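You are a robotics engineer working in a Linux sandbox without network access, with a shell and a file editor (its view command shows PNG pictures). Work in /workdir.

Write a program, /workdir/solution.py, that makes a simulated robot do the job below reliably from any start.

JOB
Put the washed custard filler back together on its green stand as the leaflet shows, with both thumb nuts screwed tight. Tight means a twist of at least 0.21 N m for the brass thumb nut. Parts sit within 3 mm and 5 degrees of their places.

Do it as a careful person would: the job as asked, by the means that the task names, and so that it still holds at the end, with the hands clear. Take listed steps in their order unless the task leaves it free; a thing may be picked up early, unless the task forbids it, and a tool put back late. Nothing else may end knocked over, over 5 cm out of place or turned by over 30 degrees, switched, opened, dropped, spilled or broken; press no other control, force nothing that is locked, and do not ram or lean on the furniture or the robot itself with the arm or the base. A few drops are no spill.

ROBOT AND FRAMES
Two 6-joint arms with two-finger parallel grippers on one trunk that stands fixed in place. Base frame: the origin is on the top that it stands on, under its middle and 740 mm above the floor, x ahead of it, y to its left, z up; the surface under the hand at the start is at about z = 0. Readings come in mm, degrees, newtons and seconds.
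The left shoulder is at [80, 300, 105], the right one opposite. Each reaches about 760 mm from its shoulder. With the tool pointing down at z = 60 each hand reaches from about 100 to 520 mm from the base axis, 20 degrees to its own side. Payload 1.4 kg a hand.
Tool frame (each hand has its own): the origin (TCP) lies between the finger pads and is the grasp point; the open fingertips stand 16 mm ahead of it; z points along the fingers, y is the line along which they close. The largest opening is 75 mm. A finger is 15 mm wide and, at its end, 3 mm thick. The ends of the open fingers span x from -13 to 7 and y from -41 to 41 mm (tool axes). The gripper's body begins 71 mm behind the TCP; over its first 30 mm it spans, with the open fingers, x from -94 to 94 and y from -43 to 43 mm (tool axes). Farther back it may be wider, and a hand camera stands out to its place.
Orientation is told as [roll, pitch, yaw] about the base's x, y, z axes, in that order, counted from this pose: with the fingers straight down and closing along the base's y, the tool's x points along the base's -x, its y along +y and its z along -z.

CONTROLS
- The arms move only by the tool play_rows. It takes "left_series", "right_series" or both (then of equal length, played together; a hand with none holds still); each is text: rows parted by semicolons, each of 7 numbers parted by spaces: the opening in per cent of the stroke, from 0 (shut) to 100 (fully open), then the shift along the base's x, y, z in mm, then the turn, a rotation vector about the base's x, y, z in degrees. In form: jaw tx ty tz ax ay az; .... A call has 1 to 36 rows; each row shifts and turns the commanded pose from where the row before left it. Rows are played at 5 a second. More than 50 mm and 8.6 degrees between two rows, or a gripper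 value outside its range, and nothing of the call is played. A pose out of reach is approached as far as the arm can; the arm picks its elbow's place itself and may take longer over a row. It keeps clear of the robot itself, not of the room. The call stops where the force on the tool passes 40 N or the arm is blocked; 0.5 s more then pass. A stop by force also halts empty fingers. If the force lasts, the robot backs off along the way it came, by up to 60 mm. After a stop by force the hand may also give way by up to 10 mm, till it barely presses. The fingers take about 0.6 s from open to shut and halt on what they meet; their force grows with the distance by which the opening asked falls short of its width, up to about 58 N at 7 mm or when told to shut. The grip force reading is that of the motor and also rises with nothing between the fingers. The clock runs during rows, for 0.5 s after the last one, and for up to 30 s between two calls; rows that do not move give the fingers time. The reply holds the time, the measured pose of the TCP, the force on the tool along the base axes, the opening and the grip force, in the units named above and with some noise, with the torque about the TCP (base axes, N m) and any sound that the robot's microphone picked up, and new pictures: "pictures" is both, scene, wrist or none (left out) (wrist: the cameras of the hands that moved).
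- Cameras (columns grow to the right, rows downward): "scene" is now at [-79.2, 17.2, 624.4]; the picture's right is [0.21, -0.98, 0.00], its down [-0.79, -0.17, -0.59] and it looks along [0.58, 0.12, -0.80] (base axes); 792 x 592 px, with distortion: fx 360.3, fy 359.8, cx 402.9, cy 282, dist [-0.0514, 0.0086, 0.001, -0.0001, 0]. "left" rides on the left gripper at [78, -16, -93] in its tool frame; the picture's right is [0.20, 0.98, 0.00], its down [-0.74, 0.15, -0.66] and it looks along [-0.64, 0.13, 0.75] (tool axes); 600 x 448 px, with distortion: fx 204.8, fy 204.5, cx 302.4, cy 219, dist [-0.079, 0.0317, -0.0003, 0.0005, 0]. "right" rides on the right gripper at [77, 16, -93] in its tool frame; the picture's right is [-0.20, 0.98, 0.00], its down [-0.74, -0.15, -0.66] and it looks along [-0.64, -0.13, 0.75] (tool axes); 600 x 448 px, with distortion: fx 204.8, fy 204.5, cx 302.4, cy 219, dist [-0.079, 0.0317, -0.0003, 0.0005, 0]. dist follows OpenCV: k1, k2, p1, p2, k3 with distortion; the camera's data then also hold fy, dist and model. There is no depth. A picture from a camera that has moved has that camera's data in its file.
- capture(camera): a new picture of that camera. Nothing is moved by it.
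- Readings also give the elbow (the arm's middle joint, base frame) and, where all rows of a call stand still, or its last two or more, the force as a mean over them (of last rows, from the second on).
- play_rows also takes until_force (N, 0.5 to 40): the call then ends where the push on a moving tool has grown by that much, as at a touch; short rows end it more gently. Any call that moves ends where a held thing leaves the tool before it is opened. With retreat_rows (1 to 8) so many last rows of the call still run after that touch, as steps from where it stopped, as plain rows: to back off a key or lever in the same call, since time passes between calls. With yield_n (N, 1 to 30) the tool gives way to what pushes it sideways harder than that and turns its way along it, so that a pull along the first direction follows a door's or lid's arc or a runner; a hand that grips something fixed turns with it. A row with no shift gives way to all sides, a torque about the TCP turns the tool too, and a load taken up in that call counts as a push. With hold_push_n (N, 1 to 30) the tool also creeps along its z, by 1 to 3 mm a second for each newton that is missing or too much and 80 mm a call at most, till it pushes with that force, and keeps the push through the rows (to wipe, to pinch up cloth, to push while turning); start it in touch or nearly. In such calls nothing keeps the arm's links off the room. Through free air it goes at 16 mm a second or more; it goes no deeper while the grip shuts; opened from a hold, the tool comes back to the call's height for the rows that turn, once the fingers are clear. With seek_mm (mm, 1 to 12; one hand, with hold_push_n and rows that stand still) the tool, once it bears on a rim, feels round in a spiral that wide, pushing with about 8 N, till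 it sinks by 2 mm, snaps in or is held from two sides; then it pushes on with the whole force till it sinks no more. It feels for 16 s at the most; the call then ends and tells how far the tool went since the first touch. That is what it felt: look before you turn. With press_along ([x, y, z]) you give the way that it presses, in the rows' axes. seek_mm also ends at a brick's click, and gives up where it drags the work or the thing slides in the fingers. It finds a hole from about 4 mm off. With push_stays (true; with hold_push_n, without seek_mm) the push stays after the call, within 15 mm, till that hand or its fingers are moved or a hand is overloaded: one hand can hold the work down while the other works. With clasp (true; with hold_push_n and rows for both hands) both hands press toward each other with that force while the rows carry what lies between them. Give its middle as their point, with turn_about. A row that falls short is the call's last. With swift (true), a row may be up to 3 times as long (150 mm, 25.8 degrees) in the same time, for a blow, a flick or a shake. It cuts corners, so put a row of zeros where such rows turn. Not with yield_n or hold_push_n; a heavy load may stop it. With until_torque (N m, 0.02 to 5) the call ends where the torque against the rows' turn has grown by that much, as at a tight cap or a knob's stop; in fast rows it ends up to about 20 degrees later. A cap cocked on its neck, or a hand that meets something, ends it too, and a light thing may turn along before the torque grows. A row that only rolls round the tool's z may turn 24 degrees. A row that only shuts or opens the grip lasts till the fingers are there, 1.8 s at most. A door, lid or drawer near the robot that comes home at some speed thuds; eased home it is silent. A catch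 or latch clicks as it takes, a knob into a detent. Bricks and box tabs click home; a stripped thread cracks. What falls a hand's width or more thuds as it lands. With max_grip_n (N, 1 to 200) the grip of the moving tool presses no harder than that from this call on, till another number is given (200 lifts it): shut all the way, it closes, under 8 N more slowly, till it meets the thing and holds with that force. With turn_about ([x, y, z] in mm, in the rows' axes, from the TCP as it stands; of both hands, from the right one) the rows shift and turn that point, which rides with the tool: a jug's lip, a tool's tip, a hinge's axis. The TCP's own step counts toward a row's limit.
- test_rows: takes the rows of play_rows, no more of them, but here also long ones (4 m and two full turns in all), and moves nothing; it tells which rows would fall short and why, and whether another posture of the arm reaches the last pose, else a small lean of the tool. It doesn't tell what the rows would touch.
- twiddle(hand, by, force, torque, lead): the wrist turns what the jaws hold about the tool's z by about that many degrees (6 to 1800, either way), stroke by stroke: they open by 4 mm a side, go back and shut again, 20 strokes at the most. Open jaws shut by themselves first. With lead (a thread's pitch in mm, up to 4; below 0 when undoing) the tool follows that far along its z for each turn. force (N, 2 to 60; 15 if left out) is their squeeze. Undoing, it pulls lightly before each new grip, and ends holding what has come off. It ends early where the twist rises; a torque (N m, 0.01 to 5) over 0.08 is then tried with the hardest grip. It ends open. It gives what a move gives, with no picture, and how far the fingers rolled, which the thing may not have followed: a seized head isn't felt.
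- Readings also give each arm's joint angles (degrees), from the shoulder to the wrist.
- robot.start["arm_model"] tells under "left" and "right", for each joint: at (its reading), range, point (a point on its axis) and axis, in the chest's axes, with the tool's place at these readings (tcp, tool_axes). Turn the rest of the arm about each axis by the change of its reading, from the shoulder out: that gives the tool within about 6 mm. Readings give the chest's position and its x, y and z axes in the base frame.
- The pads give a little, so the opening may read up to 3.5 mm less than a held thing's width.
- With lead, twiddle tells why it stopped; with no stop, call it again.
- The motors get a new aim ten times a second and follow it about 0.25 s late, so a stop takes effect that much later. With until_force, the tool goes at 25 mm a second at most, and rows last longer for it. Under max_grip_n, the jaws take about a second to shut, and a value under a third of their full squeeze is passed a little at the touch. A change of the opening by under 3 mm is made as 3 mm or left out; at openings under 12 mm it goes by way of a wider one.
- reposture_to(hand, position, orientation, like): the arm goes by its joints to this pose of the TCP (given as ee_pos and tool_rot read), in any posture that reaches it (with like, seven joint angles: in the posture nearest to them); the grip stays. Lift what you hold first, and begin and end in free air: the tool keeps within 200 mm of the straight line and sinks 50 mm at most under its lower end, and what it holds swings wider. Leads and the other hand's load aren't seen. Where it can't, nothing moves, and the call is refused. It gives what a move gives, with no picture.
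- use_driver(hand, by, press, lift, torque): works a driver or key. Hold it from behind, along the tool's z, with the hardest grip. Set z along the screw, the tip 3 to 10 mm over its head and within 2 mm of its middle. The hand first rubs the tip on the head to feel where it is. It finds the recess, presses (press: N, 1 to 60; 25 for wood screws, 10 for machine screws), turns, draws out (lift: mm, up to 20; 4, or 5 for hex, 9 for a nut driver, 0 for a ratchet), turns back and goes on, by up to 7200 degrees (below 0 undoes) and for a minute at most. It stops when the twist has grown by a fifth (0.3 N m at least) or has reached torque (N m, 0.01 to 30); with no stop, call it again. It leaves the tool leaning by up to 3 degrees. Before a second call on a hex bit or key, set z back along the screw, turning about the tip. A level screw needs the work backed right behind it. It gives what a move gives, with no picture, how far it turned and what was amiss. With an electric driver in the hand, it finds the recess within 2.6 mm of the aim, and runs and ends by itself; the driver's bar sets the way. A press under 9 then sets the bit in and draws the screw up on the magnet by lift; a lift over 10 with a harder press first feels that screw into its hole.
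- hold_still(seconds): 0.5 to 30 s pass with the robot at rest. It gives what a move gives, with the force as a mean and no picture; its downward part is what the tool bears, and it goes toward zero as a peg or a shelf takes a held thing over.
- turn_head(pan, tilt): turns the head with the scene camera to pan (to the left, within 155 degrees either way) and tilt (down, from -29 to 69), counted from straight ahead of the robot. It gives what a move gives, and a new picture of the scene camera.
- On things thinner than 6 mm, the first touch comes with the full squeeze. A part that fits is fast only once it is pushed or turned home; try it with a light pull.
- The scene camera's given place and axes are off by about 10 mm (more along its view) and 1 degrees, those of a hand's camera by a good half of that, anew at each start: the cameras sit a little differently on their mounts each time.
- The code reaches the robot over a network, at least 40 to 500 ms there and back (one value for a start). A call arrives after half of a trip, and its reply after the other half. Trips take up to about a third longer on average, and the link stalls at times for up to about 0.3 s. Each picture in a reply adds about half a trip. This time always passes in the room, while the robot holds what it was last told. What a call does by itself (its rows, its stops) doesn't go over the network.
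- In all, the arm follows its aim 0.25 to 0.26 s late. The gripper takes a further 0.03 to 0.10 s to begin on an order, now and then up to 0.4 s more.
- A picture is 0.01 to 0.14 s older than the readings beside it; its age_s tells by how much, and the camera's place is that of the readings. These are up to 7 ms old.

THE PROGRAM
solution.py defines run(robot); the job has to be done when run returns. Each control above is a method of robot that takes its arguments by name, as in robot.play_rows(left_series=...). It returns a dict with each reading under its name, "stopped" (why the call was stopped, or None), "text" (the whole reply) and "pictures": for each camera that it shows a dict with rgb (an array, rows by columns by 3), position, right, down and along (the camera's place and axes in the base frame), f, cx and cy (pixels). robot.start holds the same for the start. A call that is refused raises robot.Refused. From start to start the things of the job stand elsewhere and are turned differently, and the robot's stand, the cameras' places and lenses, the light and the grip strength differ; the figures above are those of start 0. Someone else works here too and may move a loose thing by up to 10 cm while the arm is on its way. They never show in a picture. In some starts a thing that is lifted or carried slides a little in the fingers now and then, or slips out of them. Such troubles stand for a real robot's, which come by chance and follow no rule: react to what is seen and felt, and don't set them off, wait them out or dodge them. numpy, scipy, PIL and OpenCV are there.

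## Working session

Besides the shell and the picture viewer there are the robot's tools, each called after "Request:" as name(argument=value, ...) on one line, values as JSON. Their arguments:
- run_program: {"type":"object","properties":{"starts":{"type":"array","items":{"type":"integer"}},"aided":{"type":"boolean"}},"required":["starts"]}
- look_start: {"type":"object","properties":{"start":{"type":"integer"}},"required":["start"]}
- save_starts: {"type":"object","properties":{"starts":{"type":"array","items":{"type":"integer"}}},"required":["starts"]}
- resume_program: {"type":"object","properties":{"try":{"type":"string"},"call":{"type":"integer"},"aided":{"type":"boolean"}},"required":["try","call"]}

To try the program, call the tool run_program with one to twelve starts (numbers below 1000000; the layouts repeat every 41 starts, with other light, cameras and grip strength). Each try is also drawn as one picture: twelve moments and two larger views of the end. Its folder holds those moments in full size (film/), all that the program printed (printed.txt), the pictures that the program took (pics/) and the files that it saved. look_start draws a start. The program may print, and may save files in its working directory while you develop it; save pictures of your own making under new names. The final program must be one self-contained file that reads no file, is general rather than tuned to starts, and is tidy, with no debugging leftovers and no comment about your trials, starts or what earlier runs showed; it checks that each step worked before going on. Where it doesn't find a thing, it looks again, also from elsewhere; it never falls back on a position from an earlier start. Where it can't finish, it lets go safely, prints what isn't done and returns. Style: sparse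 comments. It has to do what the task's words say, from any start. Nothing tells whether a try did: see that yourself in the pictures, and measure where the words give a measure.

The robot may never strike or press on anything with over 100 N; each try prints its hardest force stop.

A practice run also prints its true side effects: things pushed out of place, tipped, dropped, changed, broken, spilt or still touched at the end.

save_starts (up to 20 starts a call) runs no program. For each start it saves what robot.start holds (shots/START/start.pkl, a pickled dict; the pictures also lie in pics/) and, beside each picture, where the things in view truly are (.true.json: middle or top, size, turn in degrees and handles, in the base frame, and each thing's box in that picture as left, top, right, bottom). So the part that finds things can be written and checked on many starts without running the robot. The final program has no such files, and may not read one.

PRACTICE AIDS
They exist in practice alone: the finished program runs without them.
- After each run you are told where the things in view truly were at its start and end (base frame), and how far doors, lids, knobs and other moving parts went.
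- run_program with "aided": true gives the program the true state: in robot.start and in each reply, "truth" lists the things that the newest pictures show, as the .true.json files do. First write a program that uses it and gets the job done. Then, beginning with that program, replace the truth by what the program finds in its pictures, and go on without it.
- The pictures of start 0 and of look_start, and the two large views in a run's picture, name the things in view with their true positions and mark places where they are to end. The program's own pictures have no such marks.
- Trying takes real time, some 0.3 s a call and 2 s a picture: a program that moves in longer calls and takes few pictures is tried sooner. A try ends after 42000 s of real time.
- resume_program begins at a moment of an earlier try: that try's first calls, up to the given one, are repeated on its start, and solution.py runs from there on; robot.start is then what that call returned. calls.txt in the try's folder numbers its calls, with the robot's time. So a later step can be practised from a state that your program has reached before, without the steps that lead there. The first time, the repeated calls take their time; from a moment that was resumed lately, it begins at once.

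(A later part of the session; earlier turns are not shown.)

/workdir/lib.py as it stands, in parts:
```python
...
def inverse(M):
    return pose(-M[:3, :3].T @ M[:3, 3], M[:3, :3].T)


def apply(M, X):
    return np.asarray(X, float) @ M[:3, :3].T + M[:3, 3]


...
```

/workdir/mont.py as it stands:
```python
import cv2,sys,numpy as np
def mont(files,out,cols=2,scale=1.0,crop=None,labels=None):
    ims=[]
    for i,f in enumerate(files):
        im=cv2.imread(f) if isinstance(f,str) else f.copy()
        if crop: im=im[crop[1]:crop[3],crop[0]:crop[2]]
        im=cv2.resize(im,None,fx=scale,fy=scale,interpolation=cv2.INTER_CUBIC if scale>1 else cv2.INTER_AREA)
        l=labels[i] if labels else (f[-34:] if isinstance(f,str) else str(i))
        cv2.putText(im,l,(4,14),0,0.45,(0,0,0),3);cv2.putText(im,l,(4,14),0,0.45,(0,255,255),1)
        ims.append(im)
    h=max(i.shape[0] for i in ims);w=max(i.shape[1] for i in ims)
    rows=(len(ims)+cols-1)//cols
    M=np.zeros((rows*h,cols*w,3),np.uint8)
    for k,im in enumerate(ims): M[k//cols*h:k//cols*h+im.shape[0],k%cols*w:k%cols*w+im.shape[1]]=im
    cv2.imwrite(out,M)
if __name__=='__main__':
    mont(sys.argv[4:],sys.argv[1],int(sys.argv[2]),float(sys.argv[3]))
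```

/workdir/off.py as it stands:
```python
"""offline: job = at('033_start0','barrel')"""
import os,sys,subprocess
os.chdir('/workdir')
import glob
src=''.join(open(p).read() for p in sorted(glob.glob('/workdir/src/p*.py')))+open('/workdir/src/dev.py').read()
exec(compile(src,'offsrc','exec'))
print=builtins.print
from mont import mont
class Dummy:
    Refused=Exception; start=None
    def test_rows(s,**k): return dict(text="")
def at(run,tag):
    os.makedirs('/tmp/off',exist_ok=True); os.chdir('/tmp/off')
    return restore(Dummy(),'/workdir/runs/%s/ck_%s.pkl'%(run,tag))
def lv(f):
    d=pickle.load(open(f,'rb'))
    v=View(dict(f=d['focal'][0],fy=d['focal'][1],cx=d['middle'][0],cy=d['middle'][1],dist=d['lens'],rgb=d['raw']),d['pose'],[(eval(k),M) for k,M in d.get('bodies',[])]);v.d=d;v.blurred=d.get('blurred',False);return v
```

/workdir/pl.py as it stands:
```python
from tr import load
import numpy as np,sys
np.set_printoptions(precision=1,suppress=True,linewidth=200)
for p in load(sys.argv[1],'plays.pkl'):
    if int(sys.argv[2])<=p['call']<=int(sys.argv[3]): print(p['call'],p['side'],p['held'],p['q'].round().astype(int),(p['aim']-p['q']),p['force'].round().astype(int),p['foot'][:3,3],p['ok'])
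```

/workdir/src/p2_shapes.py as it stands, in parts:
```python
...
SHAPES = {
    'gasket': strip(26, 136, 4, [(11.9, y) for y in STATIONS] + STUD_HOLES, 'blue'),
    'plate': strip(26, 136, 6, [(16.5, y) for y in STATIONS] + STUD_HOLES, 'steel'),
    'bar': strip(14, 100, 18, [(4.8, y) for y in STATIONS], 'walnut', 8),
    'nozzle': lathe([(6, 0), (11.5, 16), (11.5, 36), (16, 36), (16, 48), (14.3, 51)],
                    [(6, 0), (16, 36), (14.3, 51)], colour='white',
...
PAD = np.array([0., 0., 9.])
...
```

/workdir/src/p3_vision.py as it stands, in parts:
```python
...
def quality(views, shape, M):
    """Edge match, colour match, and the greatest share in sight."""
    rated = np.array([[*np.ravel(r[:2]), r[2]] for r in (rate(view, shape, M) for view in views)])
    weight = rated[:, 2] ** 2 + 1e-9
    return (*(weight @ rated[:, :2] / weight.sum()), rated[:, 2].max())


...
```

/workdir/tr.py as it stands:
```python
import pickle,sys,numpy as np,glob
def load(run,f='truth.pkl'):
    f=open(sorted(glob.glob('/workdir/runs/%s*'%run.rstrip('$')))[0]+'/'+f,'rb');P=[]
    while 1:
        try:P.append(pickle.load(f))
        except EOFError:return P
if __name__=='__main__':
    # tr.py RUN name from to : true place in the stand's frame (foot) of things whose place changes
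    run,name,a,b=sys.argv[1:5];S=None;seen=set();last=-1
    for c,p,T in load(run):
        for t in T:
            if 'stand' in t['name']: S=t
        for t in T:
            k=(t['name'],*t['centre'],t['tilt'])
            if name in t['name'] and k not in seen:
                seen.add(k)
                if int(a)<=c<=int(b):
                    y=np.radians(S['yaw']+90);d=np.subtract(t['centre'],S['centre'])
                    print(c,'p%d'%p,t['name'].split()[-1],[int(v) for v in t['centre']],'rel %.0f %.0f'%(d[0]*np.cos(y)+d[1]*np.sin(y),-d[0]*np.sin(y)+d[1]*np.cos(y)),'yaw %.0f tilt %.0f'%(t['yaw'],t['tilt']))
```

```bash
cd /workdir && python pl.py 063_start132 55 71 | cut -c1-140; python pl.py 063_start132 104 119 | cut -c1-140;  python pl.py 063_start132 254 261 | cut -c1-140; cat pl.py | tail -3
```

```text
55 -1 None [ 33   4  92  71  82 -29] [-0.1  0.9 -1.3  1.  -0.1 -0.1] [-2 -2 -3] [ -1.  -76.4 150.7] True
56 -1 None [ 88  20  84  44  70 -29] [ 0.4  1.1 -0.8 -1.1 -0.5  0.1] [ 0 -3 -1] [-287.   217.8  119.4] True
57 -1 None [ 87  21  91  36  70 -30] [-0.4 -2.   1.1 -1.3 -0.8 -0.5] [1 2 0] [-283.4  218.3   87.6] True
58 -1 None [ 88  21  93  33  71 -28] [ 0.3  1.   1.1 -0.9  0.4  0.2] [0 0 2] [-286.4  219.3   75. ] True
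59 -1 None [ 88  22  96  29  70 -29] [ 0.3  1.3  0.8 -1.1 -0.8 -0.6] [0 0 1] [-288.   217.4   55. ] True
60 -1 None [ 88  22  96  29  70 -29] [ 0.  0. -0.  0.  0.  0.] [0 0 2] [-289.3  218.6   55.3] False
61 -1 None [ 88  22  96  29  70 -29] [-0.  -0.   0.  -0.1  0.1  0.1] [0 1 1] [-289.5  218.6   55.3] True
63 -1 None [ 84  15  96  37  67 -34] [-0.2 -0.9 -1.4  1.4 -0.1  0.2] [-1  0 -1] [-265.2  196.5  100.5] True
64 -1 None [ 87  26  71  58  61 -46] [ 0.1  1.3 -2.2  0.9 -0.5  0.1] [ 0 -4 -1] [-292.   216.8  138.4] True
65 -1 None [ 86  25  85  44  62 -45] [-0.4 -2.1  0.8 -0.9  0.5  0.2] [0 4 1] [-283.7  217.7   85.6] True
66 -1 None [ 86  26  86  43  62 -45] [ 0.6  0.6  1.8 -1.7  1.1  1.1] [ 0 -1  1] [-285.6  219.    74.3] True
67 -1 None [ 86  25  87  42  62 -45] [ 0.7  1.1  0.9 -0.7  1.1  1.1] [1 0 2] [-285.6  218.7   73.9] True
68 -1 None [ 86  26  87  41  62 -44] [ 0.4  0.3  1.6 -1.6 -0.1  0.5] [ 0 -1  0] [-286.5  218.6   70.7] False
69 -1 None [ 86  26  87  42  62 -44] [ 0.2  0.1  0.6 -1.1 -0.1  0.4] [ 0 -4 -1] [-287.   216.7   68.7] True
71 -1 None [ 82  20  83  52  61 -49] [-0.  -1.4  1.2 -1.  -1.5 -0.4] [-1 -1 -1] [-256.   195.2  121.6] True
104 1 None [ 72 -11 127  81  75  40] [ 0.8  0.   0.9  0.6 -1.1  0.9] [1 0 1] [-287.3  218.8   91.3] True
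105 1 None [ 70 -12 129  79  74  38] [-0.1 -0.9  0.8 -0.6 -1.1 -0.5] [ 0 -2  0] [-287.8  220.3   86.9] True
106 1 None [ 72 -10 131  76  75  39] [ 0.3  0.5  0.6 -0.3  0.7  1. ] [1 0 2] [-289.3  221.3   73.4] True
107 1 None [ 72 -10 131  76  75  40] [ 0.3  0.4  0.7 -0.5  0.7  0.8] [0 0 2] [-288.8  219.9   74.2] True
108 1 None [ 72 -10 132  74  74  40] [-0.2  1.2  0.6 -0.7 -0.7 -0.4] [0 0 0] [-290.   220.    67.1] False
109 1 None [ 72 -10 132  74  74  40] [-0.2  0.2  0.3  0.1 -0.4 -0.4] [ 2 -1  0] [-290.7  220.4   66.7] True
111 1 None [ 67  -8 120  83  75  35] [-0.8  1.  -0.6  0.9  0.9 -1.2] [-2  3 -1] [-268.3  194.5  108.6] True
112 1 None [ 78  -8 124  82  77  31] [-0.2  1.   0.5 -0.7  1.  -0.9] [1 0 1] [-292.4  222.7   93.1] True
113 1 None [ 77  -7 125  80  76  30] [-0.1  0.6  0.9 -0.3 -0.7 -0.8] [-1  0  0] [-289.1  218.2   87.5] True
114 1 None [ 78  -6 127  78  77  31] [ 0.8  0.7  0.7 -0.3  0.6  1.2] [0 0 1] [-287.7  220.7   74.6] True
115 1 None [ 79  -6 127  77  77  32] [-0.   0.9  0.7 -0.4  0.7  0.4] [0 0 0] [-292.3  219.9   75.1] True
116 1 None [ 78  -6 129  75  77  31] [-0.4  1.   0.3 -0.1 -0.6 -0.8] [ 0 -1  0] [-291.2  219.2   64.2] False
117 1 None [ 78  -6 129  74  77  31] [-0.3  0.4  0.3  0.3 -0.4 -0.4] [ 0 -1  2] [-291.6  219.1   63.7] True
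119 1 None [ 72  -5 118  82  77  25] [-0.3  1.3 -1.   1.1  0.5 -0.8] [-2  1 -1] [-266.   194.7  103.8] True
256 -1 None [92 40 56 69 90 -1] [ 0.4  1.  -0.2  0.3  0.8  0.9] [ 0 -4 -2] [-283.   220.2   85. ] True
257 -1 None [93 39 59 66 91  0] [ 0.3 -2.2  1.5 -1.2  0.4  0.4] [1 6 0] [-287.   218.7   77.1] True
258 -1 None [93 38 65 61 90 -1] [-0.3 -1.9  1.4 -1.5 -0.6 -0.4] [-1  4  0] [-287.5  215.6   55.7] True
259 -1 None [93 39 66 59 90  0] [ 0.3  0.9  1.3 -1.   0.6  0.6] [ 0 -1  1] [-287.4  216.8   46.3] True
260 -1 None [93 39 67 59 90  0] [ 0.3  0.8  0.8 -0.7  0.4  0.4] [0 0 1] [-286.9  216.3   43.3] True
261 -1 nozzle [93 39 58 68 90  0] [ 0.1  1.4 -2.1  1.   0.1  0. ] [ 1 -5 -1] [-286.7  214.2   39.6] True
np.set_printoptions(precision=1,suppress=True,linewidth=200)
for p in load(sys.argv[1],'plays.pkl'):
    if int(sys.argv[2])<=p['call']<=int(sys.argv[3]): print(p['call'],p['side'],p['held'],p['q'].round().astype(int),(p['aim']-p['q']),p['force'].round().astype(int),p['foot'][:3,3],p['ok'])
```

```bash
cd /workdir && grep -E "^\[(60|68|108|116|207|244) .*!!" runs/063_start132/log.txt | cut -c1-300; cat runs/063_start132/printed.txt | cut -c1-300 | head -5; ls runs/063_start132; R=runs/063_start132/o; ls $R | grep -E "02[6-9]|03[01]|04[2-6]" | tr '\n' ' '
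```

```text
[60 221s p28] !! play_rows None {'right hand out of reach, approached as far as the arm can': "row 1 (row 1: the arm would meet the robot's body; short by 26.0 mm and 4.0 degrees)"}
[68 236s p31] !! play_rows None {'right hand out of reach, approached as far as the arm can': "row 1 (row 1: the arm would meet the robot's body; short by 6.0 mm and 1.0 degrees)"}
[108 349s p43] !! play_rows None {'left hand out of reach, approached as far as the arm can': "row 3 (row 3: the arm would meet the robot's body; short by 5.0 mm and 0.0 degrees)"}
[116 363s p46] !! play_rows None {'left hand out of reach, approached as far as the arm can': "row 3 (row 3: the arm would meet the robot's body; short by 3.0 mm and 0.0 degrees)"}
[207 414s p52] !! play_rows None {'left hand out of reach, approached as far as the arm can': "row 4 (row 4: the arm would meet the robot's body; short by 5.0 mm and 0.0 degrees)"}
[244 523s p62] !! play_rows None {'right hand out of reach, approached as far as the arm can': "row 4 (row 4: the arm would meet the robot's body; short by 21.0 mm and 3.0 degrees)"}
he nozzle cannot be taken as planned | 202 the nozzle cannot be taken as planned | 207 the left arm was stopped: it fell short | 214 the left arm was stopped: it fell short | 221 the left arm was stopped: it fell short | 229 the left arm was stopped: it fell short | 235 no free way for the right arm
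calls.txt
ck_bar.pkl
ck_barrel.pkl
ck_gasket.pkl
ck_nozzle.pkl
ck_nut.pkl
ck_piston.pkl
ck_plate.pkl
ck_ready.pkl
ck_valve.pkl
film
film.png
follow.pkl
log.txt
o
pics
plays.pkl
printed.txt
solution.py
truth.pkl
v
```

```bash
cd /workdir && python pl.py 063_start145 553 584 | cut -c1-140; python tr.py 063_start145 bar 550 600 | tail -22;  python tr.py 063_start145 piston 536 600 | tail -22; ls runs/063_start145/o | grep -E "^1[345]" | tr '\n' ' '
```

```text
553 -1 bar [ 28  29  87  43 113 -42] [-0.1 -2.  -0.9 -0.2  0.2  0. ] [-1  0 -2] [ 116.7 -350.2   45.7] True
554 -1 bar [ 75  41  78 -31 161 -93] [ 0.1  1.2  1.  -4.1  0.5 -2.7] [ 0 -1  2] [ -3.    0.5 218.2] True
555 -1 bar [ 74  46  68 -21 166 -86] [ 0.3  1.3  1.3 -4.3  0.4 -1.4] [1 0 1] [ -1.6  -1.  212.3] True
556 -1 bar [ 74  47  68 -23 166 -87] [ 0.2  1.1  0.9 -2.4  0.5 -1.2] [-1 -1  2] [ -1.6   0.4 208.5] True
557 -1 bar [ 74  47  69 -25 166 -88] [ 0.2  1.5  2.  -3.4  0.4 -1. ] [2 0 3] [  0.3   0.3 205.8] True
558 -1 bar [ 74  47  69 -26 166 -90] [ 0.2  2.3  2.1 -0.7 -0.7  0.6] [ 0 -2  6] [  0.    0.9 203.6] True
559 -1 bar [ 74  46  67 -22 166 -89] [ 0.1 -1.9 -0.7 -1.6 -0.  -0.9] [ 0  0 -2] [  0.   -2.3 219.7] True
560 -1 bar [ 74  50  66 -34 169 -97] [ 0.4  1.   1.2 -2.5  0.5 -1. ] [ 0 -1  2] [  2.3  -0.3 210.3] True
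561 -1 bar [ 74  50  66 -34 169 -97] [ 0.2  0.8  1.3 -2.9  0.2 -1.1] [0 2 0] [ -2.1   1.4 208.7] True
562 -1 bar [ 74  50  68 -36 169 -97] [ 0.2  1.4  1.3 -3.4  0.4 -0.8] [0 0 1] [ -0.2  -0.4 201.7] True
563 -1 bar [ 74  50  68 -37 169 -97] [ 0.   2.4  1.6 -1.1  0.6 -1.5] [0 1 4] [ -0.   -0.6 202.1] True
564 -1 bar [ 74  49  66 -35 169 -97] [-0.  -2.6 -0.1 -0.5 -0.1  0.3] [ 0  0 -3] [ -0.1   0.2 217.1] True
565 -1 bar [ 74  50  66 -31 169 -94] [ 0.3  1.   0.3 -2.   0.3 -0.5] [-1 -3  0] [  1.9  -2.6 206.6] True
566 -1 bar [ 74  50  64 -30 169 -93] [ 0.2  1.1  1.  -2.5  0.5 -1.2] [ 1 -1  1] [ -0.9   1.5 213.5] True
567 -1 bar [ 74  51  65 -31 170 -94] [ 0.2  1.3  1.5 -3.4  0.3 -1.3] [ 1 -1  2] [ -0.3   0.3 202.1] True
568 -1 bar [ 74  51  66 -33 169 -94] [-0.4  2.1  1.9 -0.6 -0.9 -0.5] [-1 -2  4] [ -0.1   0.1 202.3] True
569 -1 bar [ 74  50  63 -28 170 -93] [ 0.1 -2.4  0.  -2.7 -0.2 -1.3] [ 0  0 -2] [  0.9  -0.1 216.6] True
570 -1 bar [ 74  52  54  -5 172 -78] [ 0.2  0.5  3.2 -7.2  0.8 -2.9] [0 0 0] [ -0.1   1.1 211.6] True
571 -1 bar [ 74  52  57 -10 172 -80] [ 0.3  0.9  1.5 -3.3  0.8 -1.6] [0 0 1] [  0.3  -0.9 211.4] True
572 -1 bar [ 74  52  59 -13 172 -81] [ 0.3  1.2  1.3 -2.6  1.2 -0.8] [1 1 1] [  0.3   0.  201.8] True
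573 -1 bar [ 74  53  57  -8 172 -79] [ 0.4  1.7  1.5 -3.3  0.6 -2.8] [ 0 -5  2] [  1.3   0.2 202. ] True
574 -1 bar [ 74  52  54  -4 172 -77] [-0.  -2.9 -0.2 -1.6  0.1 -0.8] [ 0  1 -2] [  0.5   1.4 213.2] True
575 -1 bar [ 74  51  60 -17 171 -84] [ 0.2  0.8  1.3 -2.8  0.6 -1.5] [0 0 2] [ -0.7   0.1 210.6] True
576 -1 bar [ 74  52  61 -19 171 -85] [ 0.3  0.8  1.8 -2.5  0.4 -1.2] [ 1 -1  0] [  0.5  -0.4 202.1] True
577 -1 bar [ 74  52  61 -19 171 -84] [ 0.2  1.7  2.7  1.3 -1.  -1.3] [2 0 7] [  0.7   0.9 202.1] True
578 -1 bar [ 74  52  59 -15 171 -82] [ 0.3  2.6  2.2  0.3 -0.   0. ] [ 0 -2  6] [  1.2  -0.5 201.6] True
579 -1 bar [ 74  52  59 -15 171 -81] [ 0.3  4.   3.6  2.4 -0.9 -1. ] [0 1 9] [  1.5   0.1 201.8] True
580 -1 bar [ 74  52  60 -16 171 -82] [ 0.2  5.8  3.8  6.1 -2.8  0.1] [ 0 -1 14] [  0.8   0.2 201.9] True
581 -1 bar [ 74  53  59 -14 171 -81] [ 0.2  6.9  5.8  5.7 -2.3 -1. ] [-1 -3 18] [  0.5   1.7 200.7] True
582 -1 bar [ 74  52  54  -8 172 -80] [ 0.2 -2.9  0.2 -2.1 -0.  -0.9] [ 1  0 -2] [  2.7   1.  221.5] True
583 -1 bar [ 66  38  70  79  89 -25] [-0.2  0.9 -1.1  0.8 -0.2 -0.3] [-2 -4 -2] [-161.9 -143.4   55.7] True
584 -1 bar [ 67  39  72  77  91 -24] [ 0.5  1.1  1.2 -0.9  1.   1. ] [ 0 -2  2] [-163.2 -142.2   45.8] True
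565 p136 bar [388, 200, 220] rel 14 -2 yaw -97 tilt 2
566 p136 bar [386, 203, 227] rel 12 1 yaw -97 tilt 4
567 p137 bar [387, 202, 215] rel 13 -0 yaw -97 tilt 3
568 p138 bar [387, 202, 215] rel 13 -0 yaw -97 tilt 4
569 p139 bar [387, 202, 230] rel 13 -0 yaw -97 tilt 4
570 p139 bar [387, 202, 224] rel 13 -0 yaw -100 tilt 3
571 p139 bar [388, 200, 224] rel 14 -2 yaw -100 tilt 3
572 p140 bar [388, 201, 215] rel 14 -1 yaw -99 tilt 4
573 p141 bar [389, 201, 215] rel 15 -2 yaw -100 tilt 2
574 p142 bar [389, 202, 227] rel 15 -1 yaw -100 tilt 3
575 p142 bar [388, 201, 224] rel 14 -1 yaw -99 tilt 3
576 p143 bar [389, 200, 215] rel 15 -3 yaw -99 tilt 4
578 p144 bar [389, 201, 215] rel 15 -2 yaw -99 tilt 3
579 p144 bar [389, 201, 215] rel 15 -2 yaw -100 tilt 5
581 p144 bar [390, 201, 215] rel 16 -2 yaw -99 tilt 5
582 p144 bar [390, 203, 235] rel 16 0 yaw -99 tilt 5
583 p144 bar [232, 53, 41] rel -147 -144 yaw -93 tilt 91
584 p145 bar [232, 54, 32] rel -147 -143 yaw -93 tilt 90
585 p146 bar [232, 54, 30] rel -147 -143 yaw -93 tilt 89
586 p146 bar [232, 56, 14] rel -147 -141 yaw -93 tilt 89
587 p146 bar [231, 56, 14] rel -148 -141 yaw -92 tilt 89
589 p146 bar [231, 56, 14] rel -148 -141 yaw -92 tilt 90
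563 p135 piston [378, 126, 162] rel 1 -76 yaw -145 tilt 0
572 p140 piston [377, 127, 163] rel 0 -75 yaw -145 tilt 1
130_held.jpg 130_stand.jpg 132_held.jpg 132_stand.jpg 133_held.jpg 133_stand.jpg 135_held.jpg 135_stand.jpg 136_held.jpg 136_stand.jpg 138_held.jpg 138_stand.jpg 139_held.jpg 139_stand.jpg 141_held.jpg 141_stand.jpg 142_held.jpg 142_stand.jpg 144_held.jpg 144_stand.jpg 146_held.jpg 
```

```bash
cd /workdir && R=runs/063_start145/o; ls $R | grep -E "^12[4-9]" | tr '\n' ' '; python mont.py /tmp/m.png 2 0.7 $R/129_bar.jpg $R/130_held.jpg $R/135_held.jpg $R/146_held.jpg; python tr.py 063_start145 bar 0 556; python pl.py 063_start145 536 553 | cut -c1-140
```

```text
124_bar.jpg 124_stand.jpg 126_bar.jpg 126_stand.jpg 127_bar.jpg 129_bar.jpg 1 p0 barrel [516, 384, 31] rel 148 177 yaw -22 tilt 0
1 p0 barrel [139, 405, 31] rel -228 211 yaw 166 tilt 0
1 p0 barrel [357, 684, 31] rel -0 482 yaw -48 tilt 0
1 p0 bar [518, -149, 16] rel 132 -356 yaw -118 tilt 45
173 p66 barrel [516, 383, 31] rel 148 176 yaw -22 tilt 0
174 p66 barrel [517, 384, 68] rel 149 177 yaw -22 tilt 0
175 p67 barrel [378, 129, 163] rel 1 -73 yaw -95 tilt 0
176 p67 barrel [377, 130, 137] rel 0 -72 yaw -95 tilt 1
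177 p67 barrel [376, 127, 134] rel -1 -75 yaw -95 tilt 1
178 p67 barrel [377, 126, 123] rel 0 -76 yaw -95 tilt 1
179 p67 barrel [378, 126, 116] rel 1 -76 yaw -95 tilt 1
180 p67 barrel [378, 126, 115] rel 1 -76 yaw -95 tilt 1
181 p67 barrel [378, 126, 115] rel 1 -76 yaw -95 tilt 0
183 p69 barrel [399, 734, 31] rel 44 531 yaw -47 tilt 0
188 p70 barrel [401, 733, 31] rel 46 530 yaw -46 tilt 0
189 p70 barrel [403, 736, 72] rel 48 533 yaw -46 tilt 1
190 p71 barrel [371, 203, 162] rel -3 1 yaw -150 tilt 0
191 p71 barrel [375, 204, 134] rel 1 2 yaw -149 tilt 0
192 p71 barrel [374, 203, 134] rel 0 1 yaw -149 tilt 0
193 p71 barrel [373, 201, 122] rel -1 -1 yaw -149 tilt 1
194 p71 barrel [374, 202, 115] rel 0 0 yaw -149 tilt 0
204 p74 barrel [140, 405, 72] rel -227 211 yaw 166 tilt 0
205 p74 barrel [367, 409, 269] rel 0 207 yaw 69 tilt 48
206 p75 barrel [368, 279, 163] rel -3 77 yaw -28 tilt 4
207 p75 barrel [371, 278, 135] rel -0 76 yaw -27 tilt 0
208 p75 barrel [371, 279, 120] rel -0 77 yaw -27 tilt 0
209 p75 barrel [371, 279, 115] rel -0 77 yaw -27 tilt 0
211 p75 barrel [370, 279, 115] rel -1 77 yaw -27 tilt 0
540 p125 bar [517, -149, 16] rel 131 -356 yaw -118 tilt 48
541 p126 bar [517, -148, 17] rel 131 -355 yaw -118 tilt 49
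548 p129 bar [518, -149, 16] rel 132 -356 yaw -118 tilt 46
552 p129 bar [518, -148, 17] rel 132 -355 yaw -119 tilt 60
553 p129 bar [517, -149, 56] rel 131 -356 yaw -119 tilt 60
554 p130 bar [372, 200, 231] rel -2 -2 yaw -87 tilt 1
555 p130 bar [384, 201, 225] rel 10 -1 yaw -94 tilt 2
556 p130 bar [384, 202, 221] rel 10 -0 yaw -94 tilt 3
537 1 None [ -3 -43  91  39  88   3] [ 3.   0.1  0.5 -1.   2.9 -0.7] [-1 -1  2] [-77.4 107.2 467.8] True
538 -1 None [ 18  44  49  82  89 -48] [ 0.  -1.   2.6 -1.7  0.7 -1.7] [-4 -1 -1] [  95.9 -402.2   90.3] True
539 -1 None [  1  65  33  83  26 -52] [-0.7 -1.4  4.6  1.1 -1.4  0.1] [-3  2  0] [ 147.3 -358.3   56.7] True
540 -1 None [  2  66  34  84  27 -50] [ 0.1 -1.7  5.  -1.2  1.2  1.2] [ 1 -1  2] [ 138.7 -353.9   45. ] True
541 -1 None [  1  64  38  83  27 -50] [ 0.4  0.3  1.5 -1.1  0.8  0.8] [ 6 -3  3] [ 131.1 -359.1   48.7] True
542 -1 None [  1  64  38  83  27 -50] [ 0.2  0.4  0.5 -0.3  0.3  0.3] [-3  0  0] [ 125.8 -357.6   44.1] True
543 -1 None [  1  58  40  83  26 -51] [-0.5 -2.3  2.2 -1.6 -1.4 -0.4] [4 1 0] [ 125.6 -356.1   81.1] True
544 -1 None [ 30  23  85  46 121 -42] [-0.  -2.   3.  -4.1  0.9 -1.5] [3 2 0] [ 101.2 -390.8  124.9] True
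545 -1 None [ 26  29  83  46 109 -43] [-0.4  1.2  0.1 -1.1 -1.  -1.9] [-3 -1 -1] [ 107.4 -392.7   66.9] True
546 -1 None [ 27  31  86  45 110 -42] [ 0.3  1.1  1.2 -2.3  1.1  0.3] [1 0 1] [  98.5 -392.2   48. ] True
547 -1 None [ 27  30  86  44 110 -43] [ 0.5  1.3  0.7 -1.4  1.   0.6] [ 0 -1  1] [ 101.8 -393.6   47.4] True
548 -1 None [ 28  32  92  37 113 -42] [ 0.2  0.9  1.1 -2.1  1.   0.3] [0 0 3] [  99.2 -390.6   22.8] True
549 -1 None [ 28  32  92  35 114 -43] [ 0.3  1.2  1.4 -1.7  0.1  0.6] [1 0 3] [ 104.2 -392.4   22.6] True
550 -1 None [ 28  32  92  35 114 -43] [ 0.3  1.2  1.5 -1.6 -0.4  0.7] [0 0 5] [ 104.4 -393.3   22. ] True
551 -1 None [ 28  31  93  35 113 -43] [ 0.4  1.6  1.  -1.7 -0.5  0.6] [ 0 -2  4] [ 101.  -395.3   20.6] True
552 -1 None [ 28  32  93  34 113 -42] [ 0.2  1.1  1.1 -1.4 -0.4  0.2] [-2  0  3] [ 100.9 -393.3   17.4] True
553 -1 bar [ 28  29  87  43 113 -42] [-0.1 -2.  -0.9 -0.2  0.2  0. ] [-1  0 -2] [ 116.7 -350.2   45.7] True
```

View /tmp/m.png

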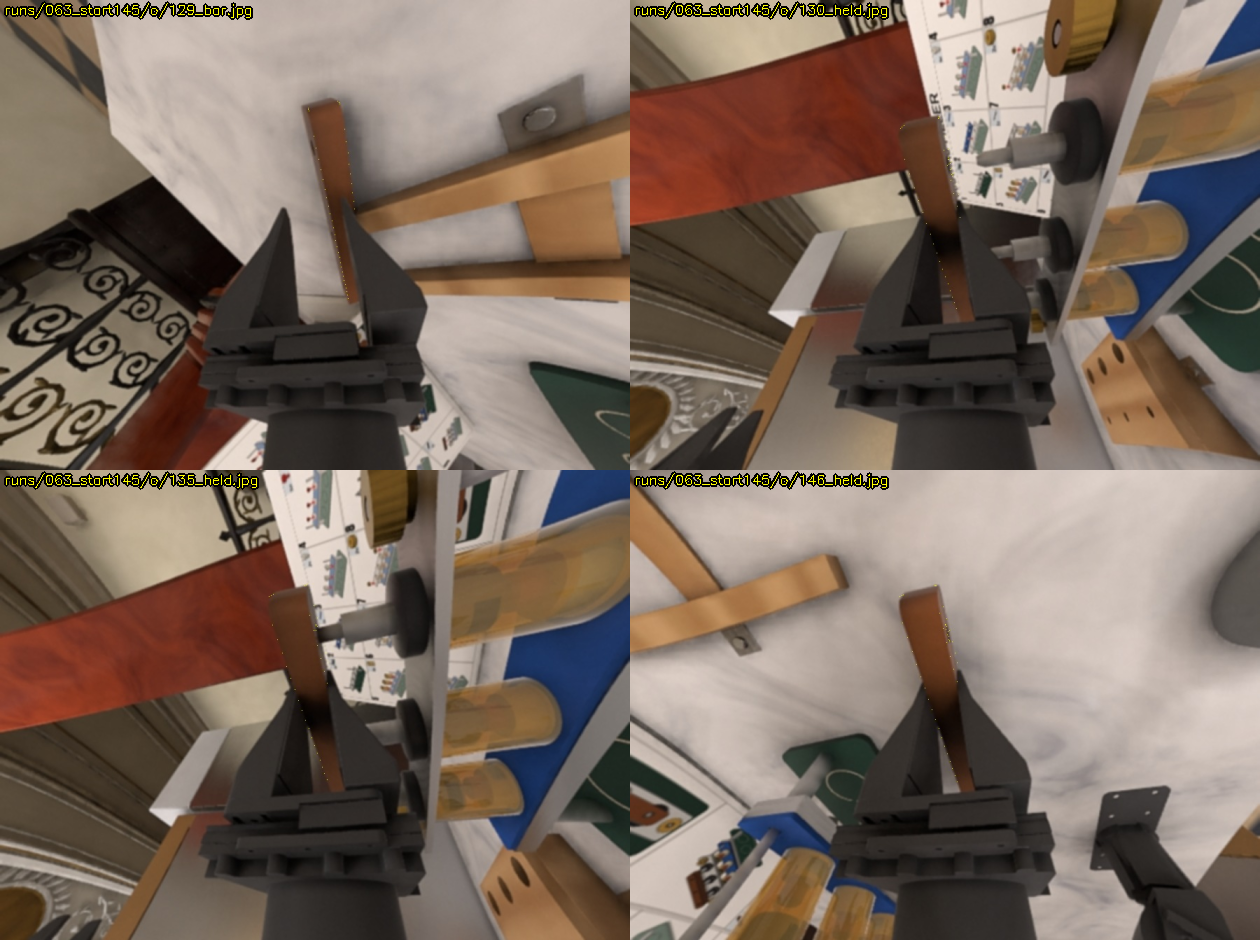

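```bash
cd /workdir && cat > /tmp/a.py <<'E'
from off import *
import glob
n=0
for f in sorted(glob.glob('/workdir/runs/0[56]*/v/*held_bar.pkl')):
    d=pickle.load(open(f,'rb'));G=inverse(d['tool'])@d['M']
    if abs(G[1,2])>.7:
        v=lv(f);print(f[14:-13],np.array(quality([v],SHAPES['bar'],d['M'])),'pad',apply(inverse(G),PAD).round(1),'z',G[2,:3].round(2))
E
./py /tmp/a.py | head -40; sed -n '/^def quality/,/^def aligned/p' src/p3_vision.py | head -120
```

```text
054_start19/v/116 [0.64 0.61 0.38] pad [ 0.6 44.6  8.9] z [ 1.   -0.05  0.  ]
054_start19/v/117 [0.61 0.55 0.38] pad [ 0.7 44.6  8.9] z [ 1.   -0.06 -0.  ]
054_start19/v/118 [0.66 0.54 0.38] pad [ 0.6 44.6  8.9] z [ 1.   -0.05  0.  ]
054_start19/v/119 [0.63 0.56 0.38] pad [ 0.6 44.6  8.9] z [ 1.   -0.06  0.  ]
054_start19/v/120 [0.66 0.53 0.38] pad [ 0.5 44.7  8.9] z [ 1.   -0.05  0.  ]
054_start19/v/121 [0.63 0.59 0.38] pad [ 0.5 44.7  8.9] z [ 1.   -0.06  0.  ]
054_start19/v/122 [0.67 0.56 0.38] pad [ 0.5 44.7  8.9] z [ 1.   -0.06  0.  ]
054_start19/v/123 [0.59 0.52 0.39] pad [ 0.4 44.6  8.9] z [ 1.   -0.06 -0.  ]
063_start145/v/130 [0.44 0.67 0.38] pad [-6.9 43.6 11.4] z [-0.99  0.11 -0.01]
063_start145/v/132 [0.53 0.66 0.32] pad [-5.3 43.2 11.2] z [-0.99  0.16  0.01]
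063_start145/v/133 [0.59 0.65 0.38] pad [-5.1 43.3 11.2] z [-0.99  0.15  0.02]
063_start145/v/135 [0.57 0.66 0.32] pad [-5.1 43.3 11.1] z [-0.99  0.16  0.01]
063_start145/v/136 [0.5  0.65 0.38] pad [-5.1 43.4 11.1] z [-0.99  0.17  0.01]
063_start145/v/138 [0.6  0.65 0.33] pad [-5.2 43.4 11. ] z [-0.99  0.16  0.01]
063_start145/v/139 [0.62 0.63 0.37] pad [-4.3 43.8 10.5] z [-0.98  0.22 -0.01]
063_start145/v/141 [0.57 0.64 0.3 ] pad [-4.3 43.7 10.6] z [-0.98  0.21 -0.01]
063_start145/v/142 [0.57 0.63 0.38] pad [-4.4 43.6 10.7] z [-0.98  0.2  -0.01]
063_start145/v/144 [0.57 0.64 0.3 ] pad [-4.3 43.7 10.6] z [-0.98  0.21 -0.01]
063_start145/v/146 [0.66 0.53 0.38] pad [-4.3 43.7 10.6] z [-0.98  0.21 -0.01]
def quality(views, shape, M):
    """Edge match, colour match, and the greatest share in sight."""
    rated = np.array([[*np.ravel(r[:2]), r[2]] for r in (rate(view, shape, M) for view in views)])
    weight = rated[:, 2] ** 2 + 1e-9
    return (*(weight @ rated[:, :2] / weight.sum()), rated[:, 2].max())


def merit(view, shape, M, sigma=.5):
    edge, colour, share = rate(view, shape, M, sigma=sigma)
    ends = 0 if len(shape.cones) else crosswise(view, shape, M)
    return (edge[0] + .6 * colour[0]) * min(1, share / .3) + ends


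def extent(view, shape, M):
    """How many spots of the picture the edges pass through."""
    return len(np.unique(np.round(view.project(visible_edges(view, shape, M)[0]) / 3), axis=0))


def slid(view, shape, M):
    """The best place for a strip along its own line, which its long edges leave open."""
    places = [M @ pose([0, y, 0]) for y in range(-84, 85, 6)]
    return max(places, key=lambda place: merit(view, shape, place, 1))


def crosswise(view, shape, M):
    """How well the ends and holes of a strip match."""
    X, D, _ = visible_edges(view, shape, M)
    across = abs(D @ M[:3, 1]) < .95 * length(D)
    if not across.any():
        return 0.
    u, n = view.normals(X[across], D[across])
    return max((sample(view.grain(1), u[None]) * doubled(n)).sum() / (len(u) + 25), 0)


def aligned(view, shape, M):
```

```bash
cd /workdir && cp -r src src_old63 && (timeout 500 python t7.py 1000 250 > /tmp/t7a.txt 2>&1 & timeout 500 python t7.py 2000 250 > /tmp/t7b.txt 2>&1; wait); cat /tmp/t7a.txt /tmp/t7b.txt | cut -c1-120
```

```text
1016 L26 valve [307 141   8] lean 84 rel [ -4 192] STUCK -2 fingers SHAPES["rack"] None
1126 L9 valve [283 140   8] lean 84 rel [-32 190] STUCK -3 fingers SHAPES["rack"] barrel
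1152 L34 valve [312 374   8] lean 84 rel [-30 156] STUCK 1 fingers STAND None
1163 L25 valve [324 389   8] lean 84 rel [-27 169] STUCK -0 fingers SHAPES["gasket"] valve
{'D': 141, 'C': 39, 'M': 47, 'STUCK': 4, 'H': 2} 187s
2049 L3 valve [304 190   8] lean 84 rel [-59 187] STUCK -1 fingers SHAPES["rack"] valve
2072 L27 valve [315 328   8] lean 84 rel [-25 154] STUCK 2 fingers STAND None
2081 L25 valve [330 387   8] lean 84 rel [-22 167] STUCK -1 fingers SHAPES["rack"] None
2210 L32 piston [ 496 -129   23] lean 80 rel [117 -19] STUCK 6 camera SHAPES["gasket"] None
{'D': 137, 'C': 45, 'M': 53, 'STUCK': 4} 182s
```

```bash
cd /workdir && sed -n '/^class View/,/^def doubled/p' src/p3_vision.py | head -90; sed -n '/^def patches/,$p' src/p3_vision.py | head -50; grep -n -A3 "^LINKS\|^PEDESTAL" src/p2_shapes.py
```

```text
class View:
    """A picture, the camera's pose, and the bodies (shape, pose) that may hide things in it."""

    def __init__(self, picture, M, bodies=()):
        self.pose, self.bodies = M, list(bodies)
        self.focal = np.array([picture['f'], picture['fy']])
        self.middle = np.array([picture['cx'], picture['cy']])
        self.lens = np.array(picture['dist'], float)
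        self.image = blur(np.asarray(picture['rgb'])[..., :3].astype(np.float32), .6)
        self.maps, self.blurred = {}, False

    def project(self, X):
        c = apply(inverse(self.pose), X)
        p = c[..., :2] / c[..., 2:].clip(1e-3)
        x, y = p[..., 0], p[..., 1]
        r = np.minimum(x * x + y * y, 5)
        k1, k2, p1, p2, k3 = self.lens
        g = 1 + r * (k1 + r * (k2 + r * k3))
        bent = x * g + 2 * p1 * x * y + p2 * (r + 2 * x * x), y * g + p1 * (r + 2 * y * y) + 2 * p2 * x * y
        return np.stack(bent, -1) * self.focal + self.middle

    def frames(self, X, border=5):
        u = self.project(X)
        return ((u > border) & (u < np.array(self.image.shape[1::-1]) - 1 - border)).all(-1)

    def shows(self, X, bodies=None):
        ok, eye, bodies = self.frames(X), self.pose[:3, 3], bodies or self.bodies
        centres = np.reshape([apply(M, shape.centre) - eye for shape, M in bodies], (-1, 3))
        along = ((X - eye) @ centres.T / length(X - eye)[:, None]).clip(0)
        near = length(centres) ** 2 - along ** 2 < np.square([shape.radius + 1 for shape, _ in bodies])
        for (shape, M), passing in zip(bodies, near.T):
            passing = passing & ok
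            if passing.any():
                local = inverse(M)
                ok[passing] = ~shape.hides(apply(local, X[passing]), apply(local, eye), .6)
        return ok

    def normals(self, X, D):
        u = self.project(X)
        t = self.project(X + .05 * D) - u
        return u, t[:, ::-1] * [1, -1] / (length(t)[:, None] + 1e-9)

    def cached(self, key, make):
        if key not in self.maps:
            self.maps[key] = make()
        return self.maps[key]

    def tones(self):
        L = np.log(self.image + 6)
        some = L[::4, ::4].reshape(-1, 3)
        bright = some[(np.ptp(some, axis=1) < .25) & (some[:, 1] >= np.percentile(some[:, 1], 60))]
        L -= np.median(bright if len(bright) > 50 else some, 0)
        return np.dstack([L[..., 0] - L[..., 1], L[..., 2] - L[..., 1], L[..., 1]])

    def likeness(self, colour):
        tones = self.cached('tones', self.tones)
        if colour == 'pale':
            return np.float32((length(blur(tones, 1)[..., :2]) < .13) & (tones[..., 2] > -1.1))
        if colour == 'white':
            pale, size = self.likeness('pale'), (41, 41) if self.blurred else (151, 151)
            around = cv2.blur(pale * tones[..., 2], size) / (cv2.blur(pale, size) + 1e-3)
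            return np.float32(pale * ((tones[..., 2] - around) / .15).clip(0, 1))
        middle, width = np.float32(COLOURS[colour])
        return 1 / (1 + np.square((tones - middle) / width).sum(2) ** 3)

    def relief(self):
        """Sharp shading within white areas, which the table's soft veins lack."""
        L = blur(self.cached('tones', self.tones)[..., 2], .8)
        steep = (cv2.Sobel(L, -1, 1, 0) ** 2 + cv2.Sobel(L, -1, 0, 1) ** 2) / .2 ** 2
        return blur(np.float32(cv2.erode(self.likeness('pale'), np.ones((5, 5))) * steep / (steep + 1)), 1.5)

    def tint(self, colour, sigma):
        return self.cached((colour, sigma), lambda: blur(self.cached(colour, lambda: self.likeness(colour)), sigma))

    def directions(self):
        """Edge direction as a doubled angle, of length near 1 on a clear edge."""
        L = np.log(self.image + 25)
        gx, gy = cv2.Sobel(L, -1, 1, 0) / 8, cv2.Sobel(L, -1, 0, 1) / 8
        xx, yy, xy = (gx * gx).sum(2), (gy * gy).sum(2), (gx * gy).sum(2)
        return np.dstack([xx - yy, 2 * xy]) / (xx + yy + .02 ** 2)[..., None]

    def grain(self, sigma):
        return self.cached(sigma, lambda: blur(self.cached('directions', self.directions), sigma))

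    def nearest_edges(self, u, n, reach):
        """Signed distance along n to the edge nearest each pixel u, and a weight for it."""
        t = np.arange(-reach - 1, reach + 1.01, .5)
        across = u[:, None] + t[:, None] * n[:, None]
        along = (n[:, ::-1] * [1, -1])[:, None]
        profile = sum(sample(self.image, across + k * along) for k in (-1, 0, 1)) / 3
def patches(view, colour, height, size):
    """Places (x, y, yaw) where an oblong of this colour and size may lie at this height, the likeliest first."""
    long = size[1] > 60
    cell = 4 if long else 3
    x, y = np.mgrid[-60:760:cell, -700:860:cell].astype(float)
    grid = np.dstack([x, y, 0 * x + height])
    u, distance = view.project(grid), length(grid - view.pose[:3, 3])
    seen = view.frames(grid) & (distance < (3.6 if long or view.blurred else 2.1) * view.focal[0])
    top = np.float32(sample(view.tint('pale' if colour == 'white' else colour, 1), u) * seen)
    yaws, heat = np.arange(0, 180, 6) if long else np.zeros(1), []
    if colour == 'white':
        bright = blur(sample(view.cached('tones', view.tones)[..., 2], u).clip(-1, .3), 3)
        heat = [10 * blur(sample(view.relief(), u), 3) * blur(top, 3) ** 3 * np.exp(2 * bright)
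                * np.sqrt(view.focal[0] / distance)]
    else:
        n = int(np.hypot(*size) / 2 / cell) + 5
        square = np.dstack([*np.mgrid[-n:n + 1, -n:n + 1] * cell, np.zeros((2 * n + 1,) * 2)])
        for yaw in yaws:
            out = (abs(square @ about(2, yaw))[..., :2] - np.divide(size, 2)).max(2)
            core, rim = out <= 0, (out > 3) & (out < 15)
            heat.append(cv2.filter2D(top, -1, np.float32(core / core.sum() - .8 * rim / rim.sum())))
    best, heat = np.argmax(heat, 0), np.float32(np.max(heat, 0))
    peaks = (heat >= cv2.dilate(heat, np.ones((11, 11)))) & (heat > .1)
    return np.c_[x[peaks], y[peaks], yaws[best[peaks]]][np.argsort(-heat[peaks])]
184:LINKS = [Shape(hulls=[box((-34, 34), (-36, 36), (-30, 230)), box((-42, 42), (-48, 48), (190, 305))], step=22),
185-         Shape(hulls=[box((-35, 75), (-45, 45), (-35, 98)), box((60, 275), (-32, 32), (28, 92))], step=22),
186-         Shape(hulls=[box((-36, 36), (-36, 36), (-105, 30))], step=16)]
187:PEDESTAL = Shape([(44, 0, 44, 60, 0), (52, 60, 52, 135, 0)], [box((-38, 38), (-102, 102), (0, 12))])
188-MAST = Shape([(46, 0, 46, 25, 0)], [np.vstack([box((-25, 25), (-25, 25), [0]), box((-130, -60), (-30, 30), [560])])])
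189-RAILS = Shape(hulls=[box((-125, 100), (y - 10, y + 10), (0, 16)) for y in (-38, 38)], colour='beech', edges=[
190-    line([-125, y, 16], [100, y, 16]) for y in (-48, -28, 28, 48)] + [
```

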